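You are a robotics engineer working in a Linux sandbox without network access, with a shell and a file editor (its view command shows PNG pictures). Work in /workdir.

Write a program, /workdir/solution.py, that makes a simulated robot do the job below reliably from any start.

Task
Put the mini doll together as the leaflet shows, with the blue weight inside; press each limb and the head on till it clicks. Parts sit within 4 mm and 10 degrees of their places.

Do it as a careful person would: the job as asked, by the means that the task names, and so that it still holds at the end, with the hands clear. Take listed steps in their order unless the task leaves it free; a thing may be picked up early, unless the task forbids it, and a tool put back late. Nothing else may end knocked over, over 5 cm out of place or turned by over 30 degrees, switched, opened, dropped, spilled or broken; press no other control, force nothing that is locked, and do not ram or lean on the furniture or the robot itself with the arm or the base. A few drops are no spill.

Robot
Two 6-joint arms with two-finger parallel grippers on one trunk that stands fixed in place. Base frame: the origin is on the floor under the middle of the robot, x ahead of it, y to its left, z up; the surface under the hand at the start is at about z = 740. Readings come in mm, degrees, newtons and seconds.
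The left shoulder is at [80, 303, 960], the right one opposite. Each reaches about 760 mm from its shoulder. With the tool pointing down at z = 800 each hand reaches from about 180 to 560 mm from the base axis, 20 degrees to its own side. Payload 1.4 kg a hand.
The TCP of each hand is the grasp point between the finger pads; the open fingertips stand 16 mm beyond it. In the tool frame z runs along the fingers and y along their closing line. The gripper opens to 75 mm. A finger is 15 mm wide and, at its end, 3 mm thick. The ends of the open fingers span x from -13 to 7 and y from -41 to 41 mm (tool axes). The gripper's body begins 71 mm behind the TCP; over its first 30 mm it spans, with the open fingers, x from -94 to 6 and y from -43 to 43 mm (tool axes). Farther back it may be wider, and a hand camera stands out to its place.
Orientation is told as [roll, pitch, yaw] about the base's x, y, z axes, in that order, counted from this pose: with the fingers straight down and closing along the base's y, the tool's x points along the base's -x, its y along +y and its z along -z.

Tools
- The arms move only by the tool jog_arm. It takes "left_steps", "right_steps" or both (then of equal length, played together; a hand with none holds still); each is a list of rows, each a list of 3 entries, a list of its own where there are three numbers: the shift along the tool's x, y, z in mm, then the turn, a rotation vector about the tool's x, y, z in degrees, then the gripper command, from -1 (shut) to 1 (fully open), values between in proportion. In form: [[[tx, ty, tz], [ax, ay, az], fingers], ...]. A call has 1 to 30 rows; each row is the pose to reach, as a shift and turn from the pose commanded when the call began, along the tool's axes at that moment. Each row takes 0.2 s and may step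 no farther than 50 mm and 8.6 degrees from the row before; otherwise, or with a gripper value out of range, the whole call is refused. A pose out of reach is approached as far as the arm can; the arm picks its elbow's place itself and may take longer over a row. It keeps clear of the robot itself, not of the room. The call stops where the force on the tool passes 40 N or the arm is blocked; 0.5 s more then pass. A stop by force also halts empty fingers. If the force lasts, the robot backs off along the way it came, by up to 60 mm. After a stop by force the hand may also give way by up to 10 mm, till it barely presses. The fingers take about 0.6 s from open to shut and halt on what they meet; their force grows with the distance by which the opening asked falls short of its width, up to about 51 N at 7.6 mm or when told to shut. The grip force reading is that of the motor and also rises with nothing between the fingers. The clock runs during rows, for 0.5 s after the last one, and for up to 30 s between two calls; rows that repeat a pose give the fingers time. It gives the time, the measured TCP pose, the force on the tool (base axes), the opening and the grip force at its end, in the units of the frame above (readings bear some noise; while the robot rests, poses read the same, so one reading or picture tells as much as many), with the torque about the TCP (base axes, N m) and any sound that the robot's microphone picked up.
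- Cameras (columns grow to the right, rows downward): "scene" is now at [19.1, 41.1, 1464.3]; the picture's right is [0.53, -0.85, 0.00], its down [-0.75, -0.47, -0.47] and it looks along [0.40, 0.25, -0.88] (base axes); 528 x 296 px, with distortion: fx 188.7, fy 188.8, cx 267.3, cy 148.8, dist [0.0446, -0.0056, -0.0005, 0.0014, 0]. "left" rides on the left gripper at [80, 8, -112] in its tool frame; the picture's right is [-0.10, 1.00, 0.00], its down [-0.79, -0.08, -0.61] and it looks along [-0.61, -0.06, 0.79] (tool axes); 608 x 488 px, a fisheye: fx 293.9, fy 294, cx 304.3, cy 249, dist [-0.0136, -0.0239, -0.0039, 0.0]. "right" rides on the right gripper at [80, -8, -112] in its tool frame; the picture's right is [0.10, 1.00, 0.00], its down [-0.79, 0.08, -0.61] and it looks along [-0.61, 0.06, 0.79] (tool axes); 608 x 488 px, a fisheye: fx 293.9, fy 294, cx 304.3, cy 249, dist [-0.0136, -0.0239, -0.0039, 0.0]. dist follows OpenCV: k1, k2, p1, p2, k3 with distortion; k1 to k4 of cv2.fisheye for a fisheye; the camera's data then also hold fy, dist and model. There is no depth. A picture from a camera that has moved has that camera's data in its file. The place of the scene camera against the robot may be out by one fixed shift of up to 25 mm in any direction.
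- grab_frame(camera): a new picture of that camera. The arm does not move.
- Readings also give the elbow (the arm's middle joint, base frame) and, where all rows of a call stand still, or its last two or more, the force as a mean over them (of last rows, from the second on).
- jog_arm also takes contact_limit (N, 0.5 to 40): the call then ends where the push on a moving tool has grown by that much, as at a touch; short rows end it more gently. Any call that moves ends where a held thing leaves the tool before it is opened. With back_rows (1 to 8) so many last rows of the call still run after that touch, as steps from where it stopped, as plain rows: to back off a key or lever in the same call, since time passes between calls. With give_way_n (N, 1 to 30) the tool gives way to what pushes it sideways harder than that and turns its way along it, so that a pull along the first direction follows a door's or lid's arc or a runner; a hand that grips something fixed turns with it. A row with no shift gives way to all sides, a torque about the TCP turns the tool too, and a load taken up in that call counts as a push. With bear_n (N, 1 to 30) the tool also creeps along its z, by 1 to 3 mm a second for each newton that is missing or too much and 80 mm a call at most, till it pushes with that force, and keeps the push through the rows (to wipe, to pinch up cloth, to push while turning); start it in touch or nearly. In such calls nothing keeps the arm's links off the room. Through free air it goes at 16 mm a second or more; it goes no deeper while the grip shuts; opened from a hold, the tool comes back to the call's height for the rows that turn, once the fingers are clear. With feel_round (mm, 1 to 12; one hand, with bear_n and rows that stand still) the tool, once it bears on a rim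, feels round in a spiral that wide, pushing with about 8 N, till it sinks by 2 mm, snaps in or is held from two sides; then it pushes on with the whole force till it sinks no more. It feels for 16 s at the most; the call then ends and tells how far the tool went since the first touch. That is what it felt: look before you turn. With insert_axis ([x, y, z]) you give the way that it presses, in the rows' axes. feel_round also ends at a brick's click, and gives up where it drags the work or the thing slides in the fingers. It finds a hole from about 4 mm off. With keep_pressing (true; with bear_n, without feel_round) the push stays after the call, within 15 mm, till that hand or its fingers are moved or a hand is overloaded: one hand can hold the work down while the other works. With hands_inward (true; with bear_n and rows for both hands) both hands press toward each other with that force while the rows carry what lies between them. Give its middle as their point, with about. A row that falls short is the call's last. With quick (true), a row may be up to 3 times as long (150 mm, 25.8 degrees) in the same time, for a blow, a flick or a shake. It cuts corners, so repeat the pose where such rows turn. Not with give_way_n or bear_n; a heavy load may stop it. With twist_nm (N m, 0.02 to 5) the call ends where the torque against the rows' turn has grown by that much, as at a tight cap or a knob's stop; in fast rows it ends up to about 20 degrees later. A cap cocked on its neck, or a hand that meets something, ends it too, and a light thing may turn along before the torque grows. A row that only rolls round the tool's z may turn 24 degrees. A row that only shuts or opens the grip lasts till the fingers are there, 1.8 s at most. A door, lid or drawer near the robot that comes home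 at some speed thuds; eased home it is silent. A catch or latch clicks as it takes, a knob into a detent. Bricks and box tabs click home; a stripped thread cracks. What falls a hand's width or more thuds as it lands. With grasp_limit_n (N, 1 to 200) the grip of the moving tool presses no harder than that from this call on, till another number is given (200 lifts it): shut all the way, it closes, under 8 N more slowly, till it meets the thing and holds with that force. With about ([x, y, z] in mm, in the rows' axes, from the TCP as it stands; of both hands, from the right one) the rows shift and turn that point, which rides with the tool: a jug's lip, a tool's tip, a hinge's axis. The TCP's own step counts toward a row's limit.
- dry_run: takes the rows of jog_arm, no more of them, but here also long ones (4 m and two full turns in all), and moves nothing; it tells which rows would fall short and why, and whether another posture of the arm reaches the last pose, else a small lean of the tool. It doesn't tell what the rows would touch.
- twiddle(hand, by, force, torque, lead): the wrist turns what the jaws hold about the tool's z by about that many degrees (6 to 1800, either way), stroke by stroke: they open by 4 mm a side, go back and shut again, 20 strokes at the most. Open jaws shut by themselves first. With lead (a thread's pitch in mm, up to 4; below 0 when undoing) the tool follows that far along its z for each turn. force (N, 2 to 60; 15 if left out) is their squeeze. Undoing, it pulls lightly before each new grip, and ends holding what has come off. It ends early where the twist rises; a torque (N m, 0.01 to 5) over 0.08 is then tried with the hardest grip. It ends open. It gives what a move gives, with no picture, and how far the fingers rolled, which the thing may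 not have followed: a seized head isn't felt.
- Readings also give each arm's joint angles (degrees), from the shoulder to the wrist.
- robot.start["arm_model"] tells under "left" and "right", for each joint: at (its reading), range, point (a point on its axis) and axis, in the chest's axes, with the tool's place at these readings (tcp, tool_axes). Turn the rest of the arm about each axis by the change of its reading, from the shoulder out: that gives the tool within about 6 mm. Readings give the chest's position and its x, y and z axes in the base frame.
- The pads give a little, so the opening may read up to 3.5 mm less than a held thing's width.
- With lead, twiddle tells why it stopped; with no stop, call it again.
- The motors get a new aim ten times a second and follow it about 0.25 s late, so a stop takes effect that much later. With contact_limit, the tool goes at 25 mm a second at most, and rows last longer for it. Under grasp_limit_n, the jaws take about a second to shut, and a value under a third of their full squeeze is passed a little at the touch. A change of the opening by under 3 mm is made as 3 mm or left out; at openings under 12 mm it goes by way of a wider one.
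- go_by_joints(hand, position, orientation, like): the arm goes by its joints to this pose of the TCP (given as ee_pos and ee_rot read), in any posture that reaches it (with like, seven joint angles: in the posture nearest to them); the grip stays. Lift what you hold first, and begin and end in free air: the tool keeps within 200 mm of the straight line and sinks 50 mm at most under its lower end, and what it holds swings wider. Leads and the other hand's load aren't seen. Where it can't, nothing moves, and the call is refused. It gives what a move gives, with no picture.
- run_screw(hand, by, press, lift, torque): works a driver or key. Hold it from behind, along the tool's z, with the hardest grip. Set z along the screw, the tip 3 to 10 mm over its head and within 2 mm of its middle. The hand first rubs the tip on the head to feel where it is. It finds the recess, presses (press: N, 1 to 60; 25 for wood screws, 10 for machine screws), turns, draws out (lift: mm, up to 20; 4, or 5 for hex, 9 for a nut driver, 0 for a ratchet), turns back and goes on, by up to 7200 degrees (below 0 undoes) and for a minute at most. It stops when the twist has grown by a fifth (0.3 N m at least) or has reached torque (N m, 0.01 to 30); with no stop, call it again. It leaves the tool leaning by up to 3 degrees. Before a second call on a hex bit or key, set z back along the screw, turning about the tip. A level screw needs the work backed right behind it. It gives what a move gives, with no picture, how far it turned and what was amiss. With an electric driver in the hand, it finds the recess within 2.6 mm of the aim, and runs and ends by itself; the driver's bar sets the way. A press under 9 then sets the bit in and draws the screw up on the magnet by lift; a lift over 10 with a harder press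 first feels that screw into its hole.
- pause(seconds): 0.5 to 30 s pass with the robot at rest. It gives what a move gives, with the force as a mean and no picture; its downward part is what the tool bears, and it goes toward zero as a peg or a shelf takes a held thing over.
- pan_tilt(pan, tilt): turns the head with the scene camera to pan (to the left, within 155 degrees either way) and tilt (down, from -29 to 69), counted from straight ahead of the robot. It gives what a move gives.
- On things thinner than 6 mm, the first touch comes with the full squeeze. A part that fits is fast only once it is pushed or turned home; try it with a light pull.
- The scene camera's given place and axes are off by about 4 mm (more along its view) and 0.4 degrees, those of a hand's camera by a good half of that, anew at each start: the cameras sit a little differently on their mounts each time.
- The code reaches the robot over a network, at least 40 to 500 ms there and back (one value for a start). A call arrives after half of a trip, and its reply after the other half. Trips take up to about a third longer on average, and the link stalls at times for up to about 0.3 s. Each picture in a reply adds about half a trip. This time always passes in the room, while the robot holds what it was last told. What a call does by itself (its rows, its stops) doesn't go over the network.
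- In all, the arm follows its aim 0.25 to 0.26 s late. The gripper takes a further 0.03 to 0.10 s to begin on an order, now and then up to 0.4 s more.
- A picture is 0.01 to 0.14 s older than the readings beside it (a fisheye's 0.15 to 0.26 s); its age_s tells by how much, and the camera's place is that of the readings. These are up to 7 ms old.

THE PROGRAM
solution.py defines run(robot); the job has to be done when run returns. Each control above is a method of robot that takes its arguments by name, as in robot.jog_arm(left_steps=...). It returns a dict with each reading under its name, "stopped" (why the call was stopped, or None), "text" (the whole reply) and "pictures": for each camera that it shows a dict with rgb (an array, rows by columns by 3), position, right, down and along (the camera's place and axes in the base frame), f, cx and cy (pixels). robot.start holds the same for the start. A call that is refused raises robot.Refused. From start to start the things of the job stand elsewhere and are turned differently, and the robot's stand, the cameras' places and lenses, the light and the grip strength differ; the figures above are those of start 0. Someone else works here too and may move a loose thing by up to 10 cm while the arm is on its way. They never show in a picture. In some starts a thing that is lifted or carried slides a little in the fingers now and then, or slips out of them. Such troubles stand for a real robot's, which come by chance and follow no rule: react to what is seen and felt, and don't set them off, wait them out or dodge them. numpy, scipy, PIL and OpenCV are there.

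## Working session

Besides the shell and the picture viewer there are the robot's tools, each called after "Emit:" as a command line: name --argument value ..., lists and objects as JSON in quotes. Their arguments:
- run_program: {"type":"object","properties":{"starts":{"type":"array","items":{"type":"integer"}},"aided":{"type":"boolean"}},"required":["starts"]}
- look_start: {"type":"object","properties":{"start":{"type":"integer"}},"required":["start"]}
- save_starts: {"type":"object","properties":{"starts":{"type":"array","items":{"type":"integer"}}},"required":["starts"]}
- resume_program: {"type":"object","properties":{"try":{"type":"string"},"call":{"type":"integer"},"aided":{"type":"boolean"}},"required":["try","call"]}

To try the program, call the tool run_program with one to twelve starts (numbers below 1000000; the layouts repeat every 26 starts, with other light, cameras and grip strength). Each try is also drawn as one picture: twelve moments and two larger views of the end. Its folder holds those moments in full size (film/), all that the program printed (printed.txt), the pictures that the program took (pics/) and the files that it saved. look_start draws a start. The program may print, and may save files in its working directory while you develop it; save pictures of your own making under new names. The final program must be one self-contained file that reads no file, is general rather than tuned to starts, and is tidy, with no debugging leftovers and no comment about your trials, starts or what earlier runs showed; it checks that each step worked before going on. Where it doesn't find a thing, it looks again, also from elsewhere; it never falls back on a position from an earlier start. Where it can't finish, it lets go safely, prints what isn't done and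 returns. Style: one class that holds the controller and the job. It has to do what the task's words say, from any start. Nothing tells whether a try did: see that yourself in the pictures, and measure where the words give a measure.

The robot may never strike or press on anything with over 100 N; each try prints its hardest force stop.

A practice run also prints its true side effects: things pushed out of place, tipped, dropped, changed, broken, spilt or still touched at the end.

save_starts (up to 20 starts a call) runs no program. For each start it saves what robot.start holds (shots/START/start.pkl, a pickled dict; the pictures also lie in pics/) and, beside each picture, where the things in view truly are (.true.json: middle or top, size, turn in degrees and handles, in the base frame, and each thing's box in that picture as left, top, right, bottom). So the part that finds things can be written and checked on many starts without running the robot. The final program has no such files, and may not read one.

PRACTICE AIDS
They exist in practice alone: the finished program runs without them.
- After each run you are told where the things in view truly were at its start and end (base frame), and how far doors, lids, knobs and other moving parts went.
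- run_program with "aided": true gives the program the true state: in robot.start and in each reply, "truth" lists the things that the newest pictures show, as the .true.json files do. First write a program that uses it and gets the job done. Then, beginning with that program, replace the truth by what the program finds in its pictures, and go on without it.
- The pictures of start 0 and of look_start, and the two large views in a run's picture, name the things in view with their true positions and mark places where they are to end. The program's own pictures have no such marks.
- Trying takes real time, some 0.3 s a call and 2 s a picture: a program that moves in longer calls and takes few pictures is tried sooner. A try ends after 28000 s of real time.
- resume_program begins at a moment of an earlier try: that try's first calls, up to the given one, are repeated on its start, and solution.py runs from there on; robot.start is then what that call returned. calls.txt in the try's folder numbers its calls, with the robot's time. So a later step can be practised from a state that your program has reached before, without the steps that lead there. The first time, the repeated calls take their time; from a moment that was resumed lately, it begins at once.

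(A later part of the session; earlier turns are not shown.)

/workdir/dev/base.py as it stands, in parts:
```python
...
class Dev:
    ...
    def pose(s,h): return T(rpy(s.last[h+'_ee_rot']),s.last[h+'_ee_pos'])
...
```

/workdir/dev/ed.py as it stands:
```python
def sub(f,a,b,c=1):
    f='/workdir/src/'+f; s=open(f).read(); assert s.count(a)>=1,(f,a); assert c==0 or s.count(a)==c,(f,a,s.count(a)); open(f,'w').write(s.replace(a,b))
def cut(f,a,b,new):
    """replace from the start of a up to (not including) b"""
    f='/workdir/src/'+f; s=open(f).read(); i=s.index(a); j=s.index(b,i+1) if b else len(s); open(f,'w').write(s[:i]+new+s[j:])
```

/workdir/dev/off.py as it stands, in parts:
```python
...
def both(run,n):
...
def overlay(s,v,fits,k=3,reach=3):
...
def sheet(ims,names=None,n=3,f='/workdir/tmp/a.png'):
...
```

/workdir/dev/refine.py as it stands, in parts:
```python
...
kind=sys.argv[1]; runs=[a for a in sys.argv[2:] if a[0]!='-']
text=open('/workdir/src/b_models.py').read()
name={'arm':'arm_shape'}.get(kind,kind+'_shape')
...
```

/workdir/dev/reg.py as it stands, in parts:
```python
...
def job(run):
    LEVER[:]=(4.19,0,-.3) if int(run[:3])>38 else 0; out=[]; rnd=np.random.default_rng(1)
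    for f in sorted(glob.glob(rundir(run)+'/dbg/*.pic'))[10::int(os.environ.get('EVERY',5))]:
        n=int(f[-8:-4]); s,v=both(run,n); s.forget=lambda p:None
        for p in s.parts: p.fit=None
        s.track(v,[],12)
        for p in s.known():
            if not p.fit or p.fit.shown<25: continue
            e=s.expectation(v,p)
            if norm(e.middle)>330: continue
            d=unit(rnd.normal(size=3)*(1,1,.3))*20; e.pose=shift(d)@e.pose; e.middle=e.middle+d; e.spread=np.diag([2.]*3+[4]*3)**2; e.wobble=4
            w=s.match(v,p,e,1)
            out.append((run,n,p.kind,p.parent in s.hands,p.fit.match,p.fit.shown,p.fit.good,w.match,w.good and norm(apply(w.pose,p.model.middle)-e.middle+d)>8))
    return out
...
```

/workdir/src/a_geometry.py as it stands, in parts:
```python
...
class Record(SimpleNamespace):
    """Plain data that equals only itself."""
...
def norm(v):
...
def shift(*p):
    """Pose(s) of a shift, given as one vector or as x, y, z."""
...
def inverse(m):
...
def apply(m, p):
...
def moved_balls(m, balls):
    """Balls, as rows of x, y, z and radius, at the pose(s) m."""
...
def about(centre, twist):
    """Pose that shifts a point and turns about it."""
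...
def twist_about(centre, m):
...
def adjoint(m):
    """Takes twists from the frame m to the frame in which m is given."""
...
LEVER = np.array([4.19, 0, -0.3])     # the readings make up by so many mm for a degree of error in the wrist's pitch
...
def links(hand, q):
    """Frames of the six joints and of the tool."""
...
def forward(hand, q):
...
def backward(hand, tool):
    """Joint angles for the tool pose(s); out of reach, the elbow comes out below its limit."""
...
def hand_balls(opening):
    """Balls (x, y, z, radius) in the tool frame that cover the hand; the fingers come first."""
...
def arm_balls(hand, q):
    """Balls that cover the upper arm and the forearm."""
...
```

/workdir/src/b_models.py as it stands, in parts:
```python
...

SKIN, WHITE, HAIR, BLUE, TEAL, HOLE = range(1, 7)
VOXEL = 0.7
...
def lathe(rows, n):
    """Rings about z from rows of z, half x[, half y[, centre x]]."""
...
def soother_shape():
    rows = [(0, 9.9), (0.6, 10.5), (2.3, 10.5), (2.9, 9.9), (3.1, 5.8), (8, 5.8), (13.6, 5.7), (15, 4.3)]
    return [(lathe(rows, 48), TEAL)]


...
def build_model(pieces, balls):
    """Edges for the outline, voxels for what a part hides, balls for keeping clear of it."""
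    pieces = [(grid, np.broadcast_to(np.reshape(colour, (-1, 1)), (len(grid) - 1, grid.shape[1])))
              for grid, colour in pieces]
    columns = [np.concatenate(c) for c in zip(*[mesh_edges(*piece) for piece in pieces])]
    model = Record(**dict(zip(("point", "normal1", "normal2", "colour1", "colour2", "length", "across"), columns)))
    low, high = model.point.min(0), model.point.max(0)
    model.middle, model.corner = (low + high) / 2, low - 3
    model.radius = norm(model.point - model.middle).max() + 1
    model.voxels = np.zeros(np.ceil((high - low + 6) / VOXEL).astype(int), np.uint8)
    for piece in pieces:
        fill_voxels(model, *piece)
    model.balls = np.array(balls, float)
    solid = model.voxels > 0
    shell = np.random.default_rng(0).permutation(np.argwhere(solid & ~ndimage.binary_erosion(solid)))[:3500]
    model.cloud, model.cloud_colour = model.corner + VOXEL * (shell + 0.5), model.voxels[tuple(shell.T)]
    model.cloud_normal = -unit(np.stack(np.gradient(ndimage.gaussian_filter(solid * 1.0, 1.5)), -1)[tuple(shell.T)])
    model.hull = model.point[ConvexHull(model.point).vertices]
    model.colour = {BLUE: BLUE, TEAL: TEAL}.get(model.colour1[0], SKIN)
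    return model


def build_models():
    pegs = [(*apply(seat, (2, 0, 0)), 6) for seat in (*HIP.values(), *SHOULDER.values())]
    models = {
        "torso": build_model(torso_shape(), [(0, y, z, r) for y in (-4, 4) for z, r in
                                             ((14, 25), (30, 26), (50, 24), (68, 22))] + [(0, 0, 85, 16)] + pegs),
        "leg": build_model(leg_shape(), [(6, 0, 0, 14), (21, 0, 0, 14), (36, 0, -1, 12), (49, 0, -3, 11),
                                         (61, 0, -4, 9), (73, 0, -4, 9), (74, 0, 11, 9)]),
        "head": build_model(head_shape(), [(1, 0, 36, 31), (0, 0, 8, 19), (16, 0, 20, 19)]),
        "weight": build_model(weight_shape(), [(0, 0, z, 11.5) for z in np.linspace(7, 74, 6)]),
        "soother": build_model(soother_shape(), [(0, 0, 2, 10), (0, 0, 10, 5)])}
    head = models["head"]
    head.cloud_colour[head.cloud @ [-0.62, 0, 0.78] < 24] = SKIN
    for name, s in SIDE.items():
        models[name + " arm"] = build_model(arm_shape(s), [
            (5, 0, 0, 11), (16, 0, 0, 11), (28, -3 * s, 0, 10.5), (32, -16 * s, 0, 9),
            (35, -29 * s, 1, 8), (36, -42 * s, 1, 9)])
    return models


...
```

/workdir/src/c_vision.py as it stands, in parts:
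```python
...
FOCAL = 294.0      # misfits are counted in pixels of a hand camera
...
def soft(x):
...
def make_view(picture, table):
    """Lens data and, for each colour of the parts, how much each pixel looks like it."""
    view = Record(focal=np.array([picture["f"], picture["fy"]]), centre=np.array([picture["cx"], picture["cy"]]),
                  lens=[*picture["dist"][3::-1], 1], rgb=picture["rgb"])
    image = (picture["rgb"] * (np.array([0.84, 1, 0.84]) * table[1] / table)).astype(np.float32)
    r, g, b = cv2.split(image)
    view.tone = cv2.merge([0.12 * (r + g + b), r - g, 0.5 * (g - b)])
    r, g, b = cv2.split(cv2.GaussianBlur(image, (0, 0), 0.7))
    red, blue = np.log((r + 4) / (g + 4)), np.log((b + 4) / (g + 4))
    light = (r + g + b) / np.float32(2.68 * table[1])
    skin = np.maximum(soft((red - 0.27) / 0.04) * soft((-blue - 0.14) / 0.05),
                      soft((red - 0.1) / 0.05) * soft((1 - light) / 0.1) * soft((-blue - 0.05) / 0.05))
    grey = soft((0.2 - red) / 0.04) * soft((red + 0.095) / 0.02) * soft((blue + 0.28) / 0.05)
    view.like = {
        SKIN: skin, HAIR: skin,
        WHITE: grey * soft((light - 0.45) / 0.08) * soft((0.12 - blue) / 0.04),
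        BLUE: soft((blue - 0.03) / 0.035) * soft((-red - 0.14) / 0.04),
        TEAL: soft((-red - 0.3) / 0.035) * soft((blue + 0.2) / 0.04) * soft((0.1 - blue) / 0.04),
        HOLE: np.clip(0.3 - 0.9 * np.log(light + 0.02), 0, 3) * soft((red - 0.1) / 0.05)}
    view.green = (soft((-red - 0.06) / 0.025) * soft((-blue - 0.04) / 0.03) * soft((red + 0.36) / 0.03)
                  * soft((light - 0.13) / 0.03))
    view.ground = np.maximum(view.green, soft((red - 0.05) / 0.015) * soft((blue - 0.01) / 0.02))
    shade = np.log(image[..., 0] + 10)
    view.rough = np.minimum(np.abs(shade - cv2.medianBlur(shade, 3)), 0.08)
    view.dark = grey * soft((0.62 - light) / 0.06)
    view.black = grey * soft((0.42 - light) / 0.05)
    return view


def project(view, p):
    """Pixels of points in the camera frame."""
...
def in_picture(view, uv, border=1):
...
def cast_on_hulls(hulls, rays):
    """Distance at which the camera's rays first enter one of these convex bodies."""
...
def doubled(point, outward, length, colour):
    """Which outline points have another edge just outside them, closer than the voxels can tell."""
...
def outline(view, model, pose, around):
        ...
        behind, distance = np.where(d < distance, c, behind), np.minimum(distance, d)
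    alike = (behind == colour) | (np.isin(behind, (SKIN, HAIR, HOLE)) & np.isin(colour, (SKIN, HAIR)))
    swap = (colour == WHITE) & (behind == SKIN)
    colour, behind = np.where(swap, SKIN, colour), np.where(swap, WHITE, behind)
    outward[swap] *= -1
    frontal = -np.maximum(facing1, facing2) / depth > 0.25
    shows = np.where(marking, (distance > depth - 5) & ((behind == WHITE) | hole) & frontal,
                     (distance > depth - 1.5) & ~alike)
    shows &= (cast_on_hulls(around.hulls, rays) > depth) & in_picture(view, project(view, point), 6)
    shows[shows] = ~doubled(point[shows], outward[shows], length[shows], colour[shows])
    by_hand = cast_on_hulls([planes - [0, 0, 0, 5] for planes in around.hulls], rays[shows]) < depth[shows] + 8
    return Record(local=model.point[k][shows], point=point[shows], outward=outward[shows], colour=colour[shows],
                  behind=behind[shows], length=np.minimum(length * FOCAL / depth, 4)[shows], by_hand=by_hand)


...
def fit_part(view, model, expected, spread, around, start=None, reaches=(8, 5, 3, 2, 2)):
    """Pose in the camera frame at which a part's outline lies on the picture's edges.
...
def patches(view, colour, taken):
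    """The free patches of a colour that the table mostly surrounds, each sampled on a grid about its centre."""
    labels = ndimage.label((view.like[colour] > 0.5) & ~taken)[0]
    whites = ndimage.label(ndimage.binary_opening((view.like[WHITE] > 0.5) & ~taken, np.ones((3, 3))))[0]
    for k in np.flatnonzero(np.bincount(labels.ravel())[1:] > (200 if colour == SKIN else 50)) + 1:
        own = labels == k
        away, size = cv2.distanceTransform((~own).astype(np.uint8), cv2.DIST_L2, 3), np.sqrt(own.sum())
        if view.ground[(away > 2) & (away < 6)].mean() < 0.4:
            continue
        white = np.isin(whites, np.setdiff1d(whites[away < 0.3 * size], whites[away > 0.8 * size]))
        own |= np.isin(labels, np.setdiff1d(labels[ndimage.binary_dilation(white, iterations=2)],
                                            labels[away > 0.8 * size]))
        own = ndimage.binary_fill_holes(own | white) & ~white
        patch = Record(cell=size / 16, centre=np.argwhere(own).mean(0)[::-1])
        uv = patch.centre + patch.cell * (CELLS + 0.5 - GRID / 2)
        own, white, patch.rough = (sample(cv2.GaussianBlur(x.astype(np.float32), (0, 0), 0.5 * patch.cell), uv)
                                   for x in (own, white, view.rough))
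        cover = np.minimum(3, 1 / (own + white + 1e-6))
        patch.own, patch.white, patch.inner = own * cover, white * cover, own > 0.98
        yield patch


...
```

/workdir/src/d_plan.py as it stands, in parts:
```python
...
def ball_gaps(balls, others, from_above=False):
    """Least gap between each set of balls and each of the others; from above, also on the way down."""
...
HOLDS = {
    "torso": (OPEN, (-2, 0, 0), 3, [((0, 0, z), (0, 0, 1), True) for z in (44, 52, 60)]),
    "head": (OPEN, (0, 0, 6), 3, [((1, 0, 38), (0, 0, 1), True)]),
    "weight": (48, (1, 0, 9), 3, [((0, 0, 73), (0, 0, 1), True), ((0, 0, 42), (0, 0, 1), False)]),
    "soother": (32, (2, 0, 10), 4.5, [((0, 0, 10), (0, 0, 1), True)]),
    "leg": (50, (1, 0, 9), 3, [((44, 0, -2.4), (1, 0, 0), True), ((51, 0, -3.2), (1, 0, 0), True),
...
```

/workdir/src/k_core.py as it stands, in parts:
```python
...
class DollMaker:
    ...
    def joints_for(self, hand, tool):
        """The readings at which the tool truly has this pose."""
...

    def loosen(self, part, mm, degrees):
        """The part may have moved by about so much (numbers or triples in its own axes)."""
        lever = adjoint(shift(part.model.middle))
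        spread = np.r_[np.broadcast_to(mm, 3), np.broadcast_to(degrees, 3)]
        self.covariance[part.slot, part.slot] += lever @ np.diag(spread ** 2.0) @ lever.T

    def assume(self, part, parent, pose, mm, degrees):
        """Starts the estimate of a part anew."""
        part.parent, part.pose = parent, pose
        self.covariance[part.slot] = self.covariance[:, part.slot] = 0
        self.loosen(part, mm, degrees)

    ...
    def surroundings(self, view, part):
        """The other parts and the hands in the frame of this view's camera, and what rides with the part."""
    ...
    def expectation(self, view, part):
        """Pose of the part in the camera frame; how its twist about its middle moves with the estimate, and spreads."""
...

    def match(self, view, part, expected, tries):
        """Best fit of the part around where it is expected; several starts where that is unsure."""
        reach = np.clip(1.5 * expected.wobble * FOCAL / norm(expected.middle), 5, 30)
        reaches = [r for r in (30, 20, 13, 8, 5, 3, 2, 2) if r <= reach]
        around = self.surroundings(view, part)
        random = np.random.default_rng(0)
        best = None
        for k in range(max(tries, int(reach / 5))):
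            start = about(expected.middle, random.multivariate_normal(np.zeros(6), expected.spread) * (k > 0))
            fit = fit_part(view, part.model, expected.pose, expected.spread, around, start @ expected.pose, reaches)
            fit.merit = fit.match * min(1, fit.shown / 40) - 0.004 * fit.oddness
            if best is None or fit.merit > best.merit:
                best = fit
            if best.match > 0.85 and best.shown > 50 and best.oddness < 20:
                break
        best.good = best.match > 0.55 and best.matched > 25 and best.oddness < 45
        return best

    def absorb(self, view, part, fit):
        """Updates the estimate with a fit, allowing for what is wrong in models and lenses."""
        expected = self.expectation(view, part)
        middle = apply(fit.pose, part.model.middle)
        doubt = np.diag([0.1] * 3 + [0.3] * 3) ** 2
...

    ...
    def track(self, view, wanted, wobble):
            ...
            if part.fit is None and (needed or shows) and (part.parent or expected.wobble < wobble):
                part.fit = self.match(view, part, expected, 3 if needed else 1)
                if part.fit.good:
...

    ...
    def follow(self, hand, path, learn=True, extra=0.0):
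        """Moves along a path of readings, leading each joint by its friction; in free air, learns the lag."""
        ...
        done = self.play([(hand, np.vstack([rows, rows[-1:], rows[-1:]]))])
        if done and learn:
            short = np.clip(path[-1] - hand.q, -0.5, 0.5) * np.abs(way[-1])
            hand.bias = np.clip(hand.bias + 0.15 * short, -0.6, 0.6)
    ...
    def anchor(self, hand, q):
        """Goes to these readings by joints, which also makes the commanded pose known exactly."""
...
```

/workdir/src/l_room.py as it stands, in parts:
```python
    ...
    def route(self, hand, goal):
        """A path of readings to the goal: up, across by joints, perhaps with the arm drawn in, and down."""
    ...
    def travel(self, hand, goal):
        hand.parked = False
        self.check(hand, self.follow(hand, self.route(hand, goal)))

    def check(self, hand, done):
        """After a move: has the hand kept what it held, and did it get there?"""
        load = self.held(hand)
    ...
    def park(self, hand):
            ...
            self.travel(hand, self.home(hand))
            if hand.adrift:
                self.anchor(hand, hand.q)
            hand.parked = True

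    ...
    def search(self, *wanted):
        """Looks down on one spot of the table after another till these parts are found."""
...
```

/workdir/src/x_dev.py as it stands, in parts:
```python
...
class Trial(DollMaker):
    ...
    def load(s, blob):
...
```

Emit:
run_program --starts '[0]' --aided true

```text
start 0: the program ran to its end; ended at 95 s after 211 calls; force stops 0; side effects: none; picture: runs/039_start0/film.png
truly, at the start (base frame, mm): mini doll torso middle [356.0, 137.0, 788.0], turned 31.0 degrees; body weight middle [318.0, 423.0, 781.0], turned 127.0 degrees; mini doll leg middle [373.0, 279.0, 758.0], turned -21.0 degrees; mini doll leg middle [387.0, -19.0, 758.0], turned 19.0 degrees; mini doll arm middle [528.0, 319.0, 750.0], turned -172.0 degrees; mini doll arm middle [573.0, 56.0, 750.0], turned -159.0 degrees; mini doll head middle [477.0, 162.0, 774.0], turned -143.0 degrees; magnetic soother middle [275.0, 152.0, 748.0], turned -89.0 degrees
truly, at the end (base frame, mm): mini doll torso middle [356.0, 137.0, 788.0], turned 31.0 degrees; body weight middle [318.0, 423.0, 781.0], turned 127.0 degrees; mini doll leg middle [373.0, 279.0, 758.0], turned -21.0 degrees; mini doll leg middle [387.0, -19.0, 758.0], turned 19.0 degrees; mini doll arm middle [528.0, 319.0, 750.0], turned -172.0 degrees; mini doll arm middle [573.0, 56.0, 750.0], turned -159.0 degrees; mini doll head middle [477.0, 162.0, 774.0], turned -143.0 degrees; magnetic soother middle [275.0, 152.0, 748.0], turned -89.0 degrees
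left hand would fall short: row 19, 20, 21, 22, 23, 24, 25, 26, 27, 28, 29, 30 (row 19: the arm would meet the other arm; short by 16.0 mm and 1.0 degrees; no clear posture reaches the last pose from here)
left hand would fall short: row 19, 20, 21, 22, 23, 24, 25, 26, 27, 28, 29, 30 (row 19: the arm would meet the other arm; short by 9.0 mm and 1.0 degrees; no clear posture reaches the last pose from here; it does with the tool turned by [1.0, -26.0, 15.0] degrees about the base axes)
left hand would fall short: row 24, 25, 26, 27, 28, 29, 30 (row 24: the arm would meet the other arm; short by 8.0 mm and 1.0 degrees; no clear posture reaches the last pose from here; it does with the tool turned by [-12.0, -8.0, 0.0] degrees about the base axes)
```

```bash
cd /workdir/dev; export OMP_NUM_THREADS=1 OPENBLAS_NUM_THREADS=1; cat > t54.py <<'EOF'
from off import *
import re
D=pickle.load(open('/workdir/runs/039_start0/dbg/guard.pkl','rb')); rows=[]
def g(ql,qr):
    H=[moved_balls(forward(n,q),hand_balls(75)) for n,q in (('left',ql),('right',qr))]; A=[arm_balls(n,q) for n,q in (('left',ql),('right',qr))]
    return [ball_gaps(A[0],A[1]).min(),min(ball_gaps(A[0],H[1]).min(),ball_gaps(A[1],H[0]).min()),ball_gaps(H[0],H[1]).min()]
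free=[]
for qr,path,text in D:
    m=re.search(r'\(row (\d+): the arm would meet the other',text); k=int(m.group(1))-1 if m else 30
    if not m and 'short' in text: continue
    if m: rows.append(g(path[k],qr)+g(path[k-1],qr))
    free+=[g(q,qr) for q in path[:k]]
rows=np.array(rows); free=np.array(free); print(len(rows),free.min(0))
import matplotlib
EOF
python3 t54.py 2>&1 | head -1; cat >> t54.py <<'EOF'
EOF
sed -i '$d' t54.py; cat >> t54.py <<'EOF'
for r in rows[np.argsort(rows[:,0])]: print('%3.0f/%3.0f/%3.0f'%tuple(r[:3]),end='  ')
EOF
python3 t54.py
```

```text
160 [ 27.76  -4.37 -44.27]
160 [ 27.76  -4.37 -44.27]
 21/ 20/-20   22/ 31/-15   22/ 32/ 16   24/ 33/  8   25/ 14/ 12   25/-24/-20   25/ -4/-25   27/ -4/-15   28/-16/-39   28/ 18/-12   28/ 37/-20   28/ 29/  1   28/ 37/-13   29/ 34/-24   30/ 14/-25   31/ 18/-30   32/ 33/ 42   32/ 40/ 41   33/ 30/-21   33/ 13/-15   33/-10/-26   34/ -1/-35   34/ 43/-11   34/ 43/ 14   34/ 21/-20   34/ 20/-24   35/ 43/-11   35/ 44/  0   35/ 44/-11   35/ 43/-18   35/ -1/-36   36/ 44/-12   36/ 15/-16   36/ 20/  1   36/ 39/-17   37/-15/-24   37/ 12/-30   37/ 39/  0   37/ 37/-18   37/ -4/-36   37/ 23/-21   37/ 46/  5   38/ 12/-19   38/ 47/ 35   38/ 36/  1   38/ 22/  3   38/-12/-16   38/ 38/-20   39/ 21/-11   39/ -8/-22   39/ 20/ 21   40/-10/-26   40/ -7/  2   40/ -1/ -8   40/ 25/-12   40/ 21/-26   40/ 44/-15   40/  9/-19   40/ 27/ 29   41/ 27/-19   41/ 30/-19   41/ 50/ 27   41/ 10/-22   41/ 30/  2   42/ 33/-16   43/-12/-27   43/ 29/ -4   43/ 41/-20   44/ 11/ -2   44/  1/-33   44/ -1/-35   44/ 20/ -1   44/ -2/-33   44/ 35/-20   44/ 24/ -6   44/-10/-11   45/ 24/-14   46/ 10/ -3   46/ 39/-25   46/ 33/ 20   46/ 53/ -6   47/ 17/ -8   48/ 32/-23   48/ 43/ -8   48/ 12/-18   48/ 57/ 41   48/ 14/-13   49/ 46/  1   49/ 20/-13   49/ 58/ 39   49/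 38/-19   49/ 17/ 10   49/ 32/-19   49/  6/-28   50/ 50/-21   50/ -8/  1   50/ 16/-22   51/ 30/ -8   51/ -0/ -6   51/ -0/-21   52/ 32/-17   52/-10/-16   52/ 62/ 55   53/ 22/ 16   53/ 38/  5   53/ -3/-22   53/ 47/  4   53/ 13/-28   53/ 47/-16   53/ 47/  1   54/ 27/-16   54/ -9/-11   55/  2/-17   55/ 36/-23   56/ 22/ 24   56/ -2/ -5   56/ 21/-12   56/ 20/ 29   57/ 31/-24   57/  3/-32   57/ 29/ 17   58/ 26/-16   58/ -1/-24   58/ 17/-18   59/  5/-24   59/  2/ -2   59/ -1/  9   59/ -4/-17   60/  4/-21   60/ 23/-11   61/ 19/ -8   61/ -5/ -2   61/  1/-17   62/  2/ -5   62/ -8/-16   62/ 25/ 31   63/ 48/ 49   63/ 47/ 44   66/ -6/ -9   67/ -7/-28   68/  4/-13   70/ -9/-19   70/  0/-10   72/ -7/ -0   73/ 43/ -6   73/ -4/  5   74/  7/-14   78/ 33/ 15   78/  0/ 10   86/ 17/ 24   87/ -0/  9   89/ 42/ 46   90/ 28/ 17   93/ 12/ 18   94/ 19/ 29  100/ 25/ 24  104/ 47/ 37  106/ 37/ 46  107/ 35/-11  126/ 45/ 30  
```

```bash
cd /workdir/dev; export OMP_NUM_THREADS=1 OPENBLAS_NUM_THREADS=1; cat > t54.py <<'EOF'
from off import *
import re
D=pickle.load(open('/workdir/runs/039_start0/dbg/guard.pkl','rb')); B=[]
for qr,path,text in D:
    m=re.search(r'\(row (\d+): the arm would meet the other',text)
    if m and int(m.group(1))>1: k=int(m.group(1))-1; B.append((path[k-1],path[k],qr))
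def pts(n,q,L):
    f=links(n,q); P=[x[:3,3] for x in f[1:5]]+[apply(f[-1],L)]
    return np.array([np.linspace(a,b,12) for a,b in zip(P,P[1:])])
def dist(ql,qr,L):
    return norm(pts('left',ql,L)[:,None,:,None]-pts('right',qr,L)[None,:,None]).min((2,3))
for L in [(-44,0,-166),(-44,0,-130),(-44,0,-100),(-44,0,-70),(-25,0,-100),(0,0,-100),(-15,0,-60),(0,0,0)]:
    a=np.array([[dist(x,qr,L).min() for x in (u,v)] for u,v,qr in B]); print(L,np.percentile(a[:,0],[0,5,25,50,75,95,100]),np.percentile(a[:,1],[0,5,25,50,75,95,100]))
print(dist(np.array((27.9,46.7,49.4,76.4,76.5,-68)),np.array((69.8,23.8,87.6,64.1,150.9,90.2)),(-44,0,-100)).round())
EOF
python3 t54.py
```

```text
(-44, 0, -166) [109.56 124.58 133.68 141.14 150.45 184.93 207.64] [104.02 110.98 120.8  129.01 140.78 170.42 210.12]
(-44, 0, -130) [ 89.95 103.87 119.69 128.85 138.14 162.51 186.65] [ 78.5   90.96 107.43 115.76 124.87 148.51 175.2 ]
(-44, 0, -100) [ 59.09  76.37 105.2  118.   131.95 151.55 171.93] [ 52.95  63.45  94.54 106.26 118.04 137.37 157.97]
(-44, 0, -70) [ 28.43  59.18  91.16 109.46 128.58 148.56 168.57] [ 23.53  48.15  78.99  97.   113.89 133.12 149.03]
(-25, 0, -100) [ 78.77  96.36 116.38 127.94 137.95 159.46 176.84] [ 72.64  87.45 105.94 116.11 124.53 147.35 169.46]
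(0, 0, -100) [ 89.04 111.86 126.75 134.37 144.73 173.6  190.56] [ 72.36  99.77 114.47 122.6  132.78 157.06 191.03]
(-15, 0, -60) [ 51.5   76.14 103.22 120.31 135.95 155.1  171.12] [ 43.13  63.25  93.82 108.63 120.52 140.29 153.55]
(0, 0, 0) [ 16.24  46.    86.53 109.65 132.97 153.42 171.12] [ 12.96  35.76  75.92 100.05 117.98 136.6  147.3 ]
[[413. 160. 156. 158.]
 [408. 159. 155. 159.]
 [452. 280. 280. 236.]
 [466. 296. 286. 231.]]
```

```bash
cd /workdir/dev; export OMP_NUM_THREADS=1 OPENBLAS_NUM_THREADS=1; cat > t55.py <<'EOF'
from off import *
import re
from scipy.optimize import least_squares
D=pickle.load(open('/workdir/runs/039_start0/dbg/guard.pkl','rb')); B=[]
for qr,path,text in D:
    m=re.search(r'\(row (\d+): the arm would meet the other',text)
    if m and int(m.group(1))>1: k=int(m.group(1))-1; B.append((path[k-1],path[k],qr))
B.append(((27.9,46.7,50.4,76.4,76.5,-68),(27.9,46.7,48.4,76.4,76.5,-68),(69.8,23.8,87.6,64.1,150.9,90.2)))
B=np.array(B); F=[links(n,B[:,k]) for k,n in enumerate(('left','left','right'))]
fr=[1,2,2,3,4,6]
x0=np.array([[0,0,0,0,0,264,50],[0,0,0,60,0,60,50],[60,0,60,245,0,60,50],[0,0,0,0,0,-74,55],[-30,0,0,30,0,0,55],[-44,0,-166,-44,0,-130,60]],float)
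def balls(f,x,s):
    out=[]
    for k,c in zip(fr,x):
        p=np.linspace(c[:3],c[3:6],7)*(1,1,1); out.append(np.concatenate([apply(f[k],p),np.full((len(B),7,1),c[6])],-1))
    return np.concatenate(out,1)
def gap(a,b): return (norm(a[:,:,None,:3]-b[:,None,:,:3])-a[:,:,None,3]-b[:,None,:,3]).min((1,2))
def res(z):
    x=x0+z.reshape(x0.shape); r=balls(F[2],x,-1); u,v=gap(balls(F[0],x,1),r),gap(balls(F[1],x,1),r)
    return np.r_[np.minimum(u-2,0),np.maximum(v+2,0),.2*(u+v)/2,z*.06]
best=None; rnd=np.random.default_rng(0)
for t in range(5):
    o=least_squares(res,rnd.normal(size=x0.size)*15*(t>0),loss='soft_l1',f_scale=4,max_nfev=25); print(o.cost)
    if best is None or o.cost<best.cost: best=o
x=x0+best.x.reshape(x0.shape); print(x.round()); r=res(best.x); n=len(B); print(np.percentile(r[:n]+r[n:2*n],[0,2,10,50,90,98,100]),r[2*n-1])
EOF
time python3 t55.py
```

```text
2419.626685880612
3001.0980601606816
1613.1617017317756
2739.3483802141513
2545.9205179801775
[[  -4.    2.    2.    4.   -3.  269.   49.]
 [   5.   -1.   -2.   61.    3.   61.   48.]
 [  13.  -84.  161.  309.    0.  133.   35.]
 [  15.    6.   45.  -14.    8.  -64.   49.]
 [  64.   23.   40.   24.  -41.  -60.   24.]
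 [  -1.  -34. -149.  -56.   40.  -24.   13.]]
[-18.59 -13.57  -6.74   0.     5.5   13.79  27.93] 3.377480929988778
real	1m33.872s
user	1m15.476s
sys	0m18.330s
```

```bash
cd /workdir/dev; export OMP_NUM_THREADS=1 OPENBLAS_NUM_THREADS=1; cat > /tmp/e1.py <<'EOF'
from ed import *
sub('c_vision.py','soft((red - 0.1) / 0.05) * soft((1 - light) / 0.1)','soft((red - 0.4 * blue - 0.19) / 0.04) * soft((1 - light) / 0.1)')
sub('c_vision.py','BLUE: soft((blue - 0.03) / 0.035) * soft((-red - 0.14) / 0.04),','BLUE: soft((blue - 0.5 * red - 0.07) / 0.025) * soft((blue + 0.03) / 0.025),')
sub('c_vision.py','TEAL: soft((-red - 0.3) / 0.035) * soft((blue + 0.2) / 0.04) * soft((0.1 - blue) / 0.04),','TEAL: soft((0.6 * blue - red - 0.2) / 0.03) * soft((0.08 - blue) / 0.03),')
sub('b_models.py','SKIN, WHITE, HAIR, BLUE, TEAL, HOLE = range(1, 7)','SKIN, WHITE, HAIR, BLUE, TEAL, HOLE, DULL = range(1, 8)')
sub('b_models.py','    return [(lathe(rows, 48), TEAL)]','    return [(lathe(rows, 48), [DULL] * 2 + [TEAL] * 7)]')
sub('b_models.py','.get(model.colour1[0], SKIN)','.get(model.colour1[-1], SKIN)')
sub('b_models.py','[(0, 0, 2, 10), (0, 0, 10, 5)]','[(0, 0, 2, 10), (0, 0, 10, 5.5)]')
sub('c_vision.py','    shows &= (cast_on_hulls(around.hulls, rays) > depth) & in_picture(view, project(view, point), 6)\n    shows[shows] = ~doubled(point[shows], outward[shows], length[shows], colour[shows])\n',
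 '    shows &= (cast_on_hulls(around.hulls, rays) > depth) & in_picture(view, project(view, point), 6)\n    shows[shows] = ~doubled(point[shows], outward[shows], length[shows], colour[shows])\n    shows &= colour != DULL\n')
sub('k_core.py','best.matched > 25 and','best.matched > min(25, part.model.radius) and')
EOF
python3 -c "exec(open('/tmp/e1.py').read())"; python3 reg.py b; python3 t10.py | sort -n | sed 's/  */ /g; s/\[-*[0-9 .-]*\] \[.*//' | cut -c1-150
```

```text
head       held 0 n 119 match p10 0.86 p50 0.96 good 0.98 | wrong p90 0.18 accepted 0.000
head       held 1 n  14 match p10 0.85 p50 0.93 good 1.00 | wrong p90 0.13 accepted 0.000
left arm   held 0 n 127 match p10 0.74 p50 0.89 good 0.94 | wrong p90 0.24 accepted 0.000
left arm   held 1 n  22 match p10 0.74 p50 0.87 good 0.95 | wrong p90 0.19 accepted 0.000
leg        held 0 n 319 match p10 0.75 p50 0.94 good 0.99 | wrong p90 0.36 accepted 0.022
leg        held 1 n  46 match p10 0.76 p50 0.89 good 1.00 | wrong p90 0.30 accepted 0.000
right arm  held 0 n 138 match p10 0.74 p50 0.89 good 0.96 | wrong p90 0.28 accepted 0.014
right arm  held 1 n  23 match p10 0.72 p50 0.83 good 0.96 | wrong p90 0.25 accepted 0.000
soother    held 0 n  87 match p10 0.57 p50 0.88 good 0.92 | wrong p90 0.20 accepted 0.011
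soother    held 1 n  47 match p10 0.83 p50 0.96 good 1.00 | wrong p90 0.06 accepted 0.000
torso      held 0 n 225 match p10 0.71 p50 0.82 good 0.98 | wrong p90 0.18 accepted 0.004
torso      held 1 n   6 match p10 0.83 p50 0.85 good 1.00 | wrong p90 0.09 accepted 0.000
weight     held 0 n  77 match p10 0.88 p50 0.95 good 0.97 | wrong p90 0.07 accepted 0.000
weight     held 1 n  19 match p10 0.86 p50 0.94 good 1.00 | wrong p90 0.74 accepted 0.211
 0 7.2s | torso 4,0 | head 5,0 | weigh 3,0 | leg 4,1 | leg 4,0 | left 6,-1 | right 5,1 | sooth 4,-0 
 1 6.3s | torso 2,-0 | head 0,-1 | weigh 1,-0 | leg 1,0 | leg 2,0 | left 1,-1 | right 2,-1 | sooth 1,0 
 2 7.1s | torso 6,1 | head 8,0 | weigh 7,-0 | leg 7,1 | leg 8,1 | left 10,0 | right 7,2 | sooth 5,0 
 3 6.3s | torso 3,0 | head 2,0 | weigh 3,-0 | leg 2,0 | leg 0,0 | left 1,-1 | right 2,0 | sooth 1,-0 
 4 6.1s | torso 1,0 | head 2,0 | weigh 3,-0 | leg 0,0 | leg 1,-0 | left 3,-1 | right 2,1 | sooth 3,0 
 5 5.3s | torso 6,1 | head 10,-14 | weigh 7,-0 | leg 5,0 | leg 7,0 | left 9,-0 | right 5,1 | sooth 7,0 
 6 6.9s | torso 2,-0 | head 1,-1 | weigh 2,0 | leg 2,0 | leg 3,0 | left 2,-0 | right 3,0 | sooth 1,-0 
 7 6.1s | torso 4,0 | head 6,3 | weigh 6,0 | leg 5,1 | leg 6,0 | left 7,0 | right 6,2 | soother at 
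 8 6.4s | torso 2,1 | head 6,0 | weigh 3,-0 | leg 2,1 | leg 5,1 | left 5,-1 | right 4,2 | sooth 4,0 
 9 5.8s | torso 1,1 | head 2,1 | weigh 2,0 | leg 4,0 | leg 3,-1 | left 2,-1 | right 5,-0 | soother at 
10 7.1s | torso 2,0 | head 3,-1 | weigh 2,0 | leg 2,1 | leg 2,1 | left 2,-0 | right 3,0 | sooth 2,-0 
11 6.6s | torso 2,0 | head 4,-0 | weigh 2,0 | leg 3,1 | leg 3,0 | left 3,-1 | right 2,1 | sooth 1,0 
12 7.9s | torso 6,-1 | head 5,-1 | weigh 5,0 | leg 6,0 | leg 4,1 | left 6,-1 | right 7,1 | sooth 5,0 
13 5.6s | torso 5,-0 | head 5,-0 | weigh 6,-0 | leg 5,0 | leg 5,1 | left 7,-2 | right 6,0 | soother at 
14 6.3s | torso 4,-0 | head 3,0 | weigh 5,0 | leg 3,0 | leg 4,1 | left 6,1 | right 3,1 | sooth 5,-0 
15 6.6s | torso 3,0 | head 5,0 | weigh 6,0 | leg 5,1 | leg 6,1 | left 7,-0 | right 3,1 | sooth 6,0 
16 7.7s | torso 4,-0 | head 5,-0 | weigh 3,-0 | leg 4,1 | leg 6,1 | left 5,-1 | right 4,1 | sooth 6,-0 
17 6.6s | torso 2,0 | head 5,-0 | weigh 3,-0 | leg 3,0 | leg 4,0 | left 4,-0 | right 2,1 | sooth 3,-0 
18 6.9s | torso 8,-1 | head 8,-2 | weigh 11,-0 | leg 9,-0 | leg 7,-0 | left 9,-2 | right 12,-0 | sooth 8,0 
19 5.5s | torso 1,-0 | head 2,0 | weigh 2,-0 | leg 2,1 | leg 1,-0 | left 2,-1 | right 2,1 | sooth 2,-0 
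20 7.4s | torso 4,0 | head 7,0 | weigh 5,0 | leg 6,1 | leg 5,-0 | left 7,-1 | right 6,2 | sooth 5,0 
21 6.6s | torso 3,-0 | head 3,-0 | weigh 2,0 | leg 4,0 | leg 5,1 | left 7,-1 | right 5,1 | sooth 5,-0 
22 5.2s | torso 5,0 | head 5,4 | weigh 3,0 | leg 3,0 | leg 5,-0 | left 5,-1 | right 3,0 | sooth 3,-0 
23 6.8s | torso 6,-1 | head 6,-0 | weight MISSING | leg 5,-0 | leg 5,0 | left 5,-1 | right 6,0 | sooth 6,0 
24 7.4s | torso 19,-1 | head 23,-2 | weigh 16,-0 | leg 20,-1 | leg 23,-0 | left 23,-0 | right 24,-1 | sooth 25,-0 
25 7.2s | torso 7,1 | head 6,1 | weigh 7,-0 | leg 9,1 | leg 6,1 | left 9,1 | right 8,1 | sooth 6,0 all:654: RuntimeWarning: Mean of empty slice.
numpy/_core/_methods.py:136: RuntimeWarning: invalid value encountered in divide
  ret = um.true_divide(
all:666: RuntimeWarning: invalid value encountered in cast
all:676: RuntimeWarning: invalid value encountered in divide
all:680: RuntimeWarning: invalid value encountered in divide
```

```bash
cd /workdir/dev; export OMP_NUM_THREADS=1 OPENBLAS_NUM_THREADS=1; cat > /tmp/e1.py <<'EOF'
from ed import *
sub('c_vision.py','''        patch = Record(cell=size / 16,''','''        if own.sum() < 40:
            continue
        patch = Record(cell=size / 16,''')
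cut('k_core.py','    def loosen(','    def assume(','''    def loosen(self, part, mm, degrees):
        """The part may have moved by about so much (numbers, or triples in its own axes).

        Between the fingers it moves mostly along the pads and round their closing line.
        """
        lever, spread = adjoint(shift(part.model.middle)), np.r_[np.broadcast_to(mm, 3), np.broadcast_to(degrees, 3)]
        if part.parent in self.hands:
            lever, spread = adjoint(inverse(part.pose) @ shift(HOLDS[part.kind][1])), spread * (1, 0.5, 1, 0.5, 1, 0.5)
        self.covariance[part.slot, part.slot] += lever @ np.diag(spread ** 2.0) @ lever.T

''')
cut('k_core.py','    def match(','    def absorb(','''    def match(self, view, part, expected, needed):
        """Best fit of the part around where it is expected; several starts where that is unsure."""
        reach = np.clip(1.5 * expected.wobble * FOCAL / norm(expected.middle), 5, 30)
        reaches = [r for r in (30, 20, 13, 8, 5, 3, 2, 2) if r <= reach]
        around = self.surroundings(view, part)
        random = np.random.default_rng(0)
        best = None
        for k in range(int(reach / 5 + needed * (2 + min(expected.wobble, 25)))):
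            start = about(expected.middle, random.multivariate_normal(np.zeros(6), expected.spread) * (k > 0))
            fit = fit_part(view, part.model, expected.pose, expected.spread, around, start @ expected.pose,
                           reaches[-6:] if k % 2 else reaches)
            fit.merit = fit.match * min(1, fit.shown / 40) - 0.004 * fit.oddness
            if best is None or fit.merit > best.merit:
                best = fit
            if best.match > 0.85 - 0.01 * k and best.shown > 50 and best.oddness < 20:
                break
        best.good = best.match > 0.55 and best.matched > min(25, part.model.radius) and best.oddness < 45
        return best

''')
sub('k_core.py','self.match(view, part, expected, 3 if needed else 1)','self.match(view, part, expected, needed)')
sub('k_core.py','''        if done and learn:
            short''','''        if done and learn and hand.adrift:
            hand.command = forward(hand.name, backward(hand.name, hand.command) + 0.7 * (hand.q - path[-1]))
        elif done and learn:
            short''')
sub('l_room.py','''        self.check(hand, self.follow(hand, self.route(hand, goal)))
''','''        self.check(hand, self.follow(hand, self.route(hand, goal)))
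        if hand.adrift:
            self.anchor(hand, self.joints_for(hand, goal))
''')
sub('l_room.py','''            if hand.adrift:
                self.anchor(hand, hand.q)
            hand.parked''','''            hand.parked''')
EOF
python3 -c "exec(open('/tmp/e1.py').read())"; sed -i 's/s.match(v,p,e,1)/s.match(v,p,e,False)/' reg.py; cat > t56.py <<'EOF'
from off import *
import time
LEVER[:]=0
s,v=both('036_start4',347); p=s.parts[6]; P0=p.pose.copy(); ims=[]
for mm,deg in ((1,3),(4,12),(7,30)):
    s.loosen(p,mm,deg); e=s.expectation(v,p); t=time.time(); f=s.match(v,p,e,True); print(e.wobble,f.match,f.shown,f.oddness,time.time()-t, twist_about((1,0,9),v.hand.mount@f.pose@inverse(P0)))
    ims.append(overlay(s,v,[(p,f.pose)]))
sheet(ims)
EOF
python3 t56.py
```

```text
3.4379599623205475 0.2546439324751859 214.55161596746797 2.4175193683894016 0.14118051528930664 [ 1.36 -0.71  0.32 -1.31  3.66  0.08]
9.866486176437533 0.7329482640950465 196.41142328717422 10.586795622362702 0.46944403648376465 [  6.36   0.34   1.09   3.6  -37.25  -1.13]
22.740875736550105 0.7444250838145333 192.32406198874597 2.1395248166021723 0.3726828098297119 [  5.29  -0.03   2.6    7.09 -40.27  -1.22]
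```

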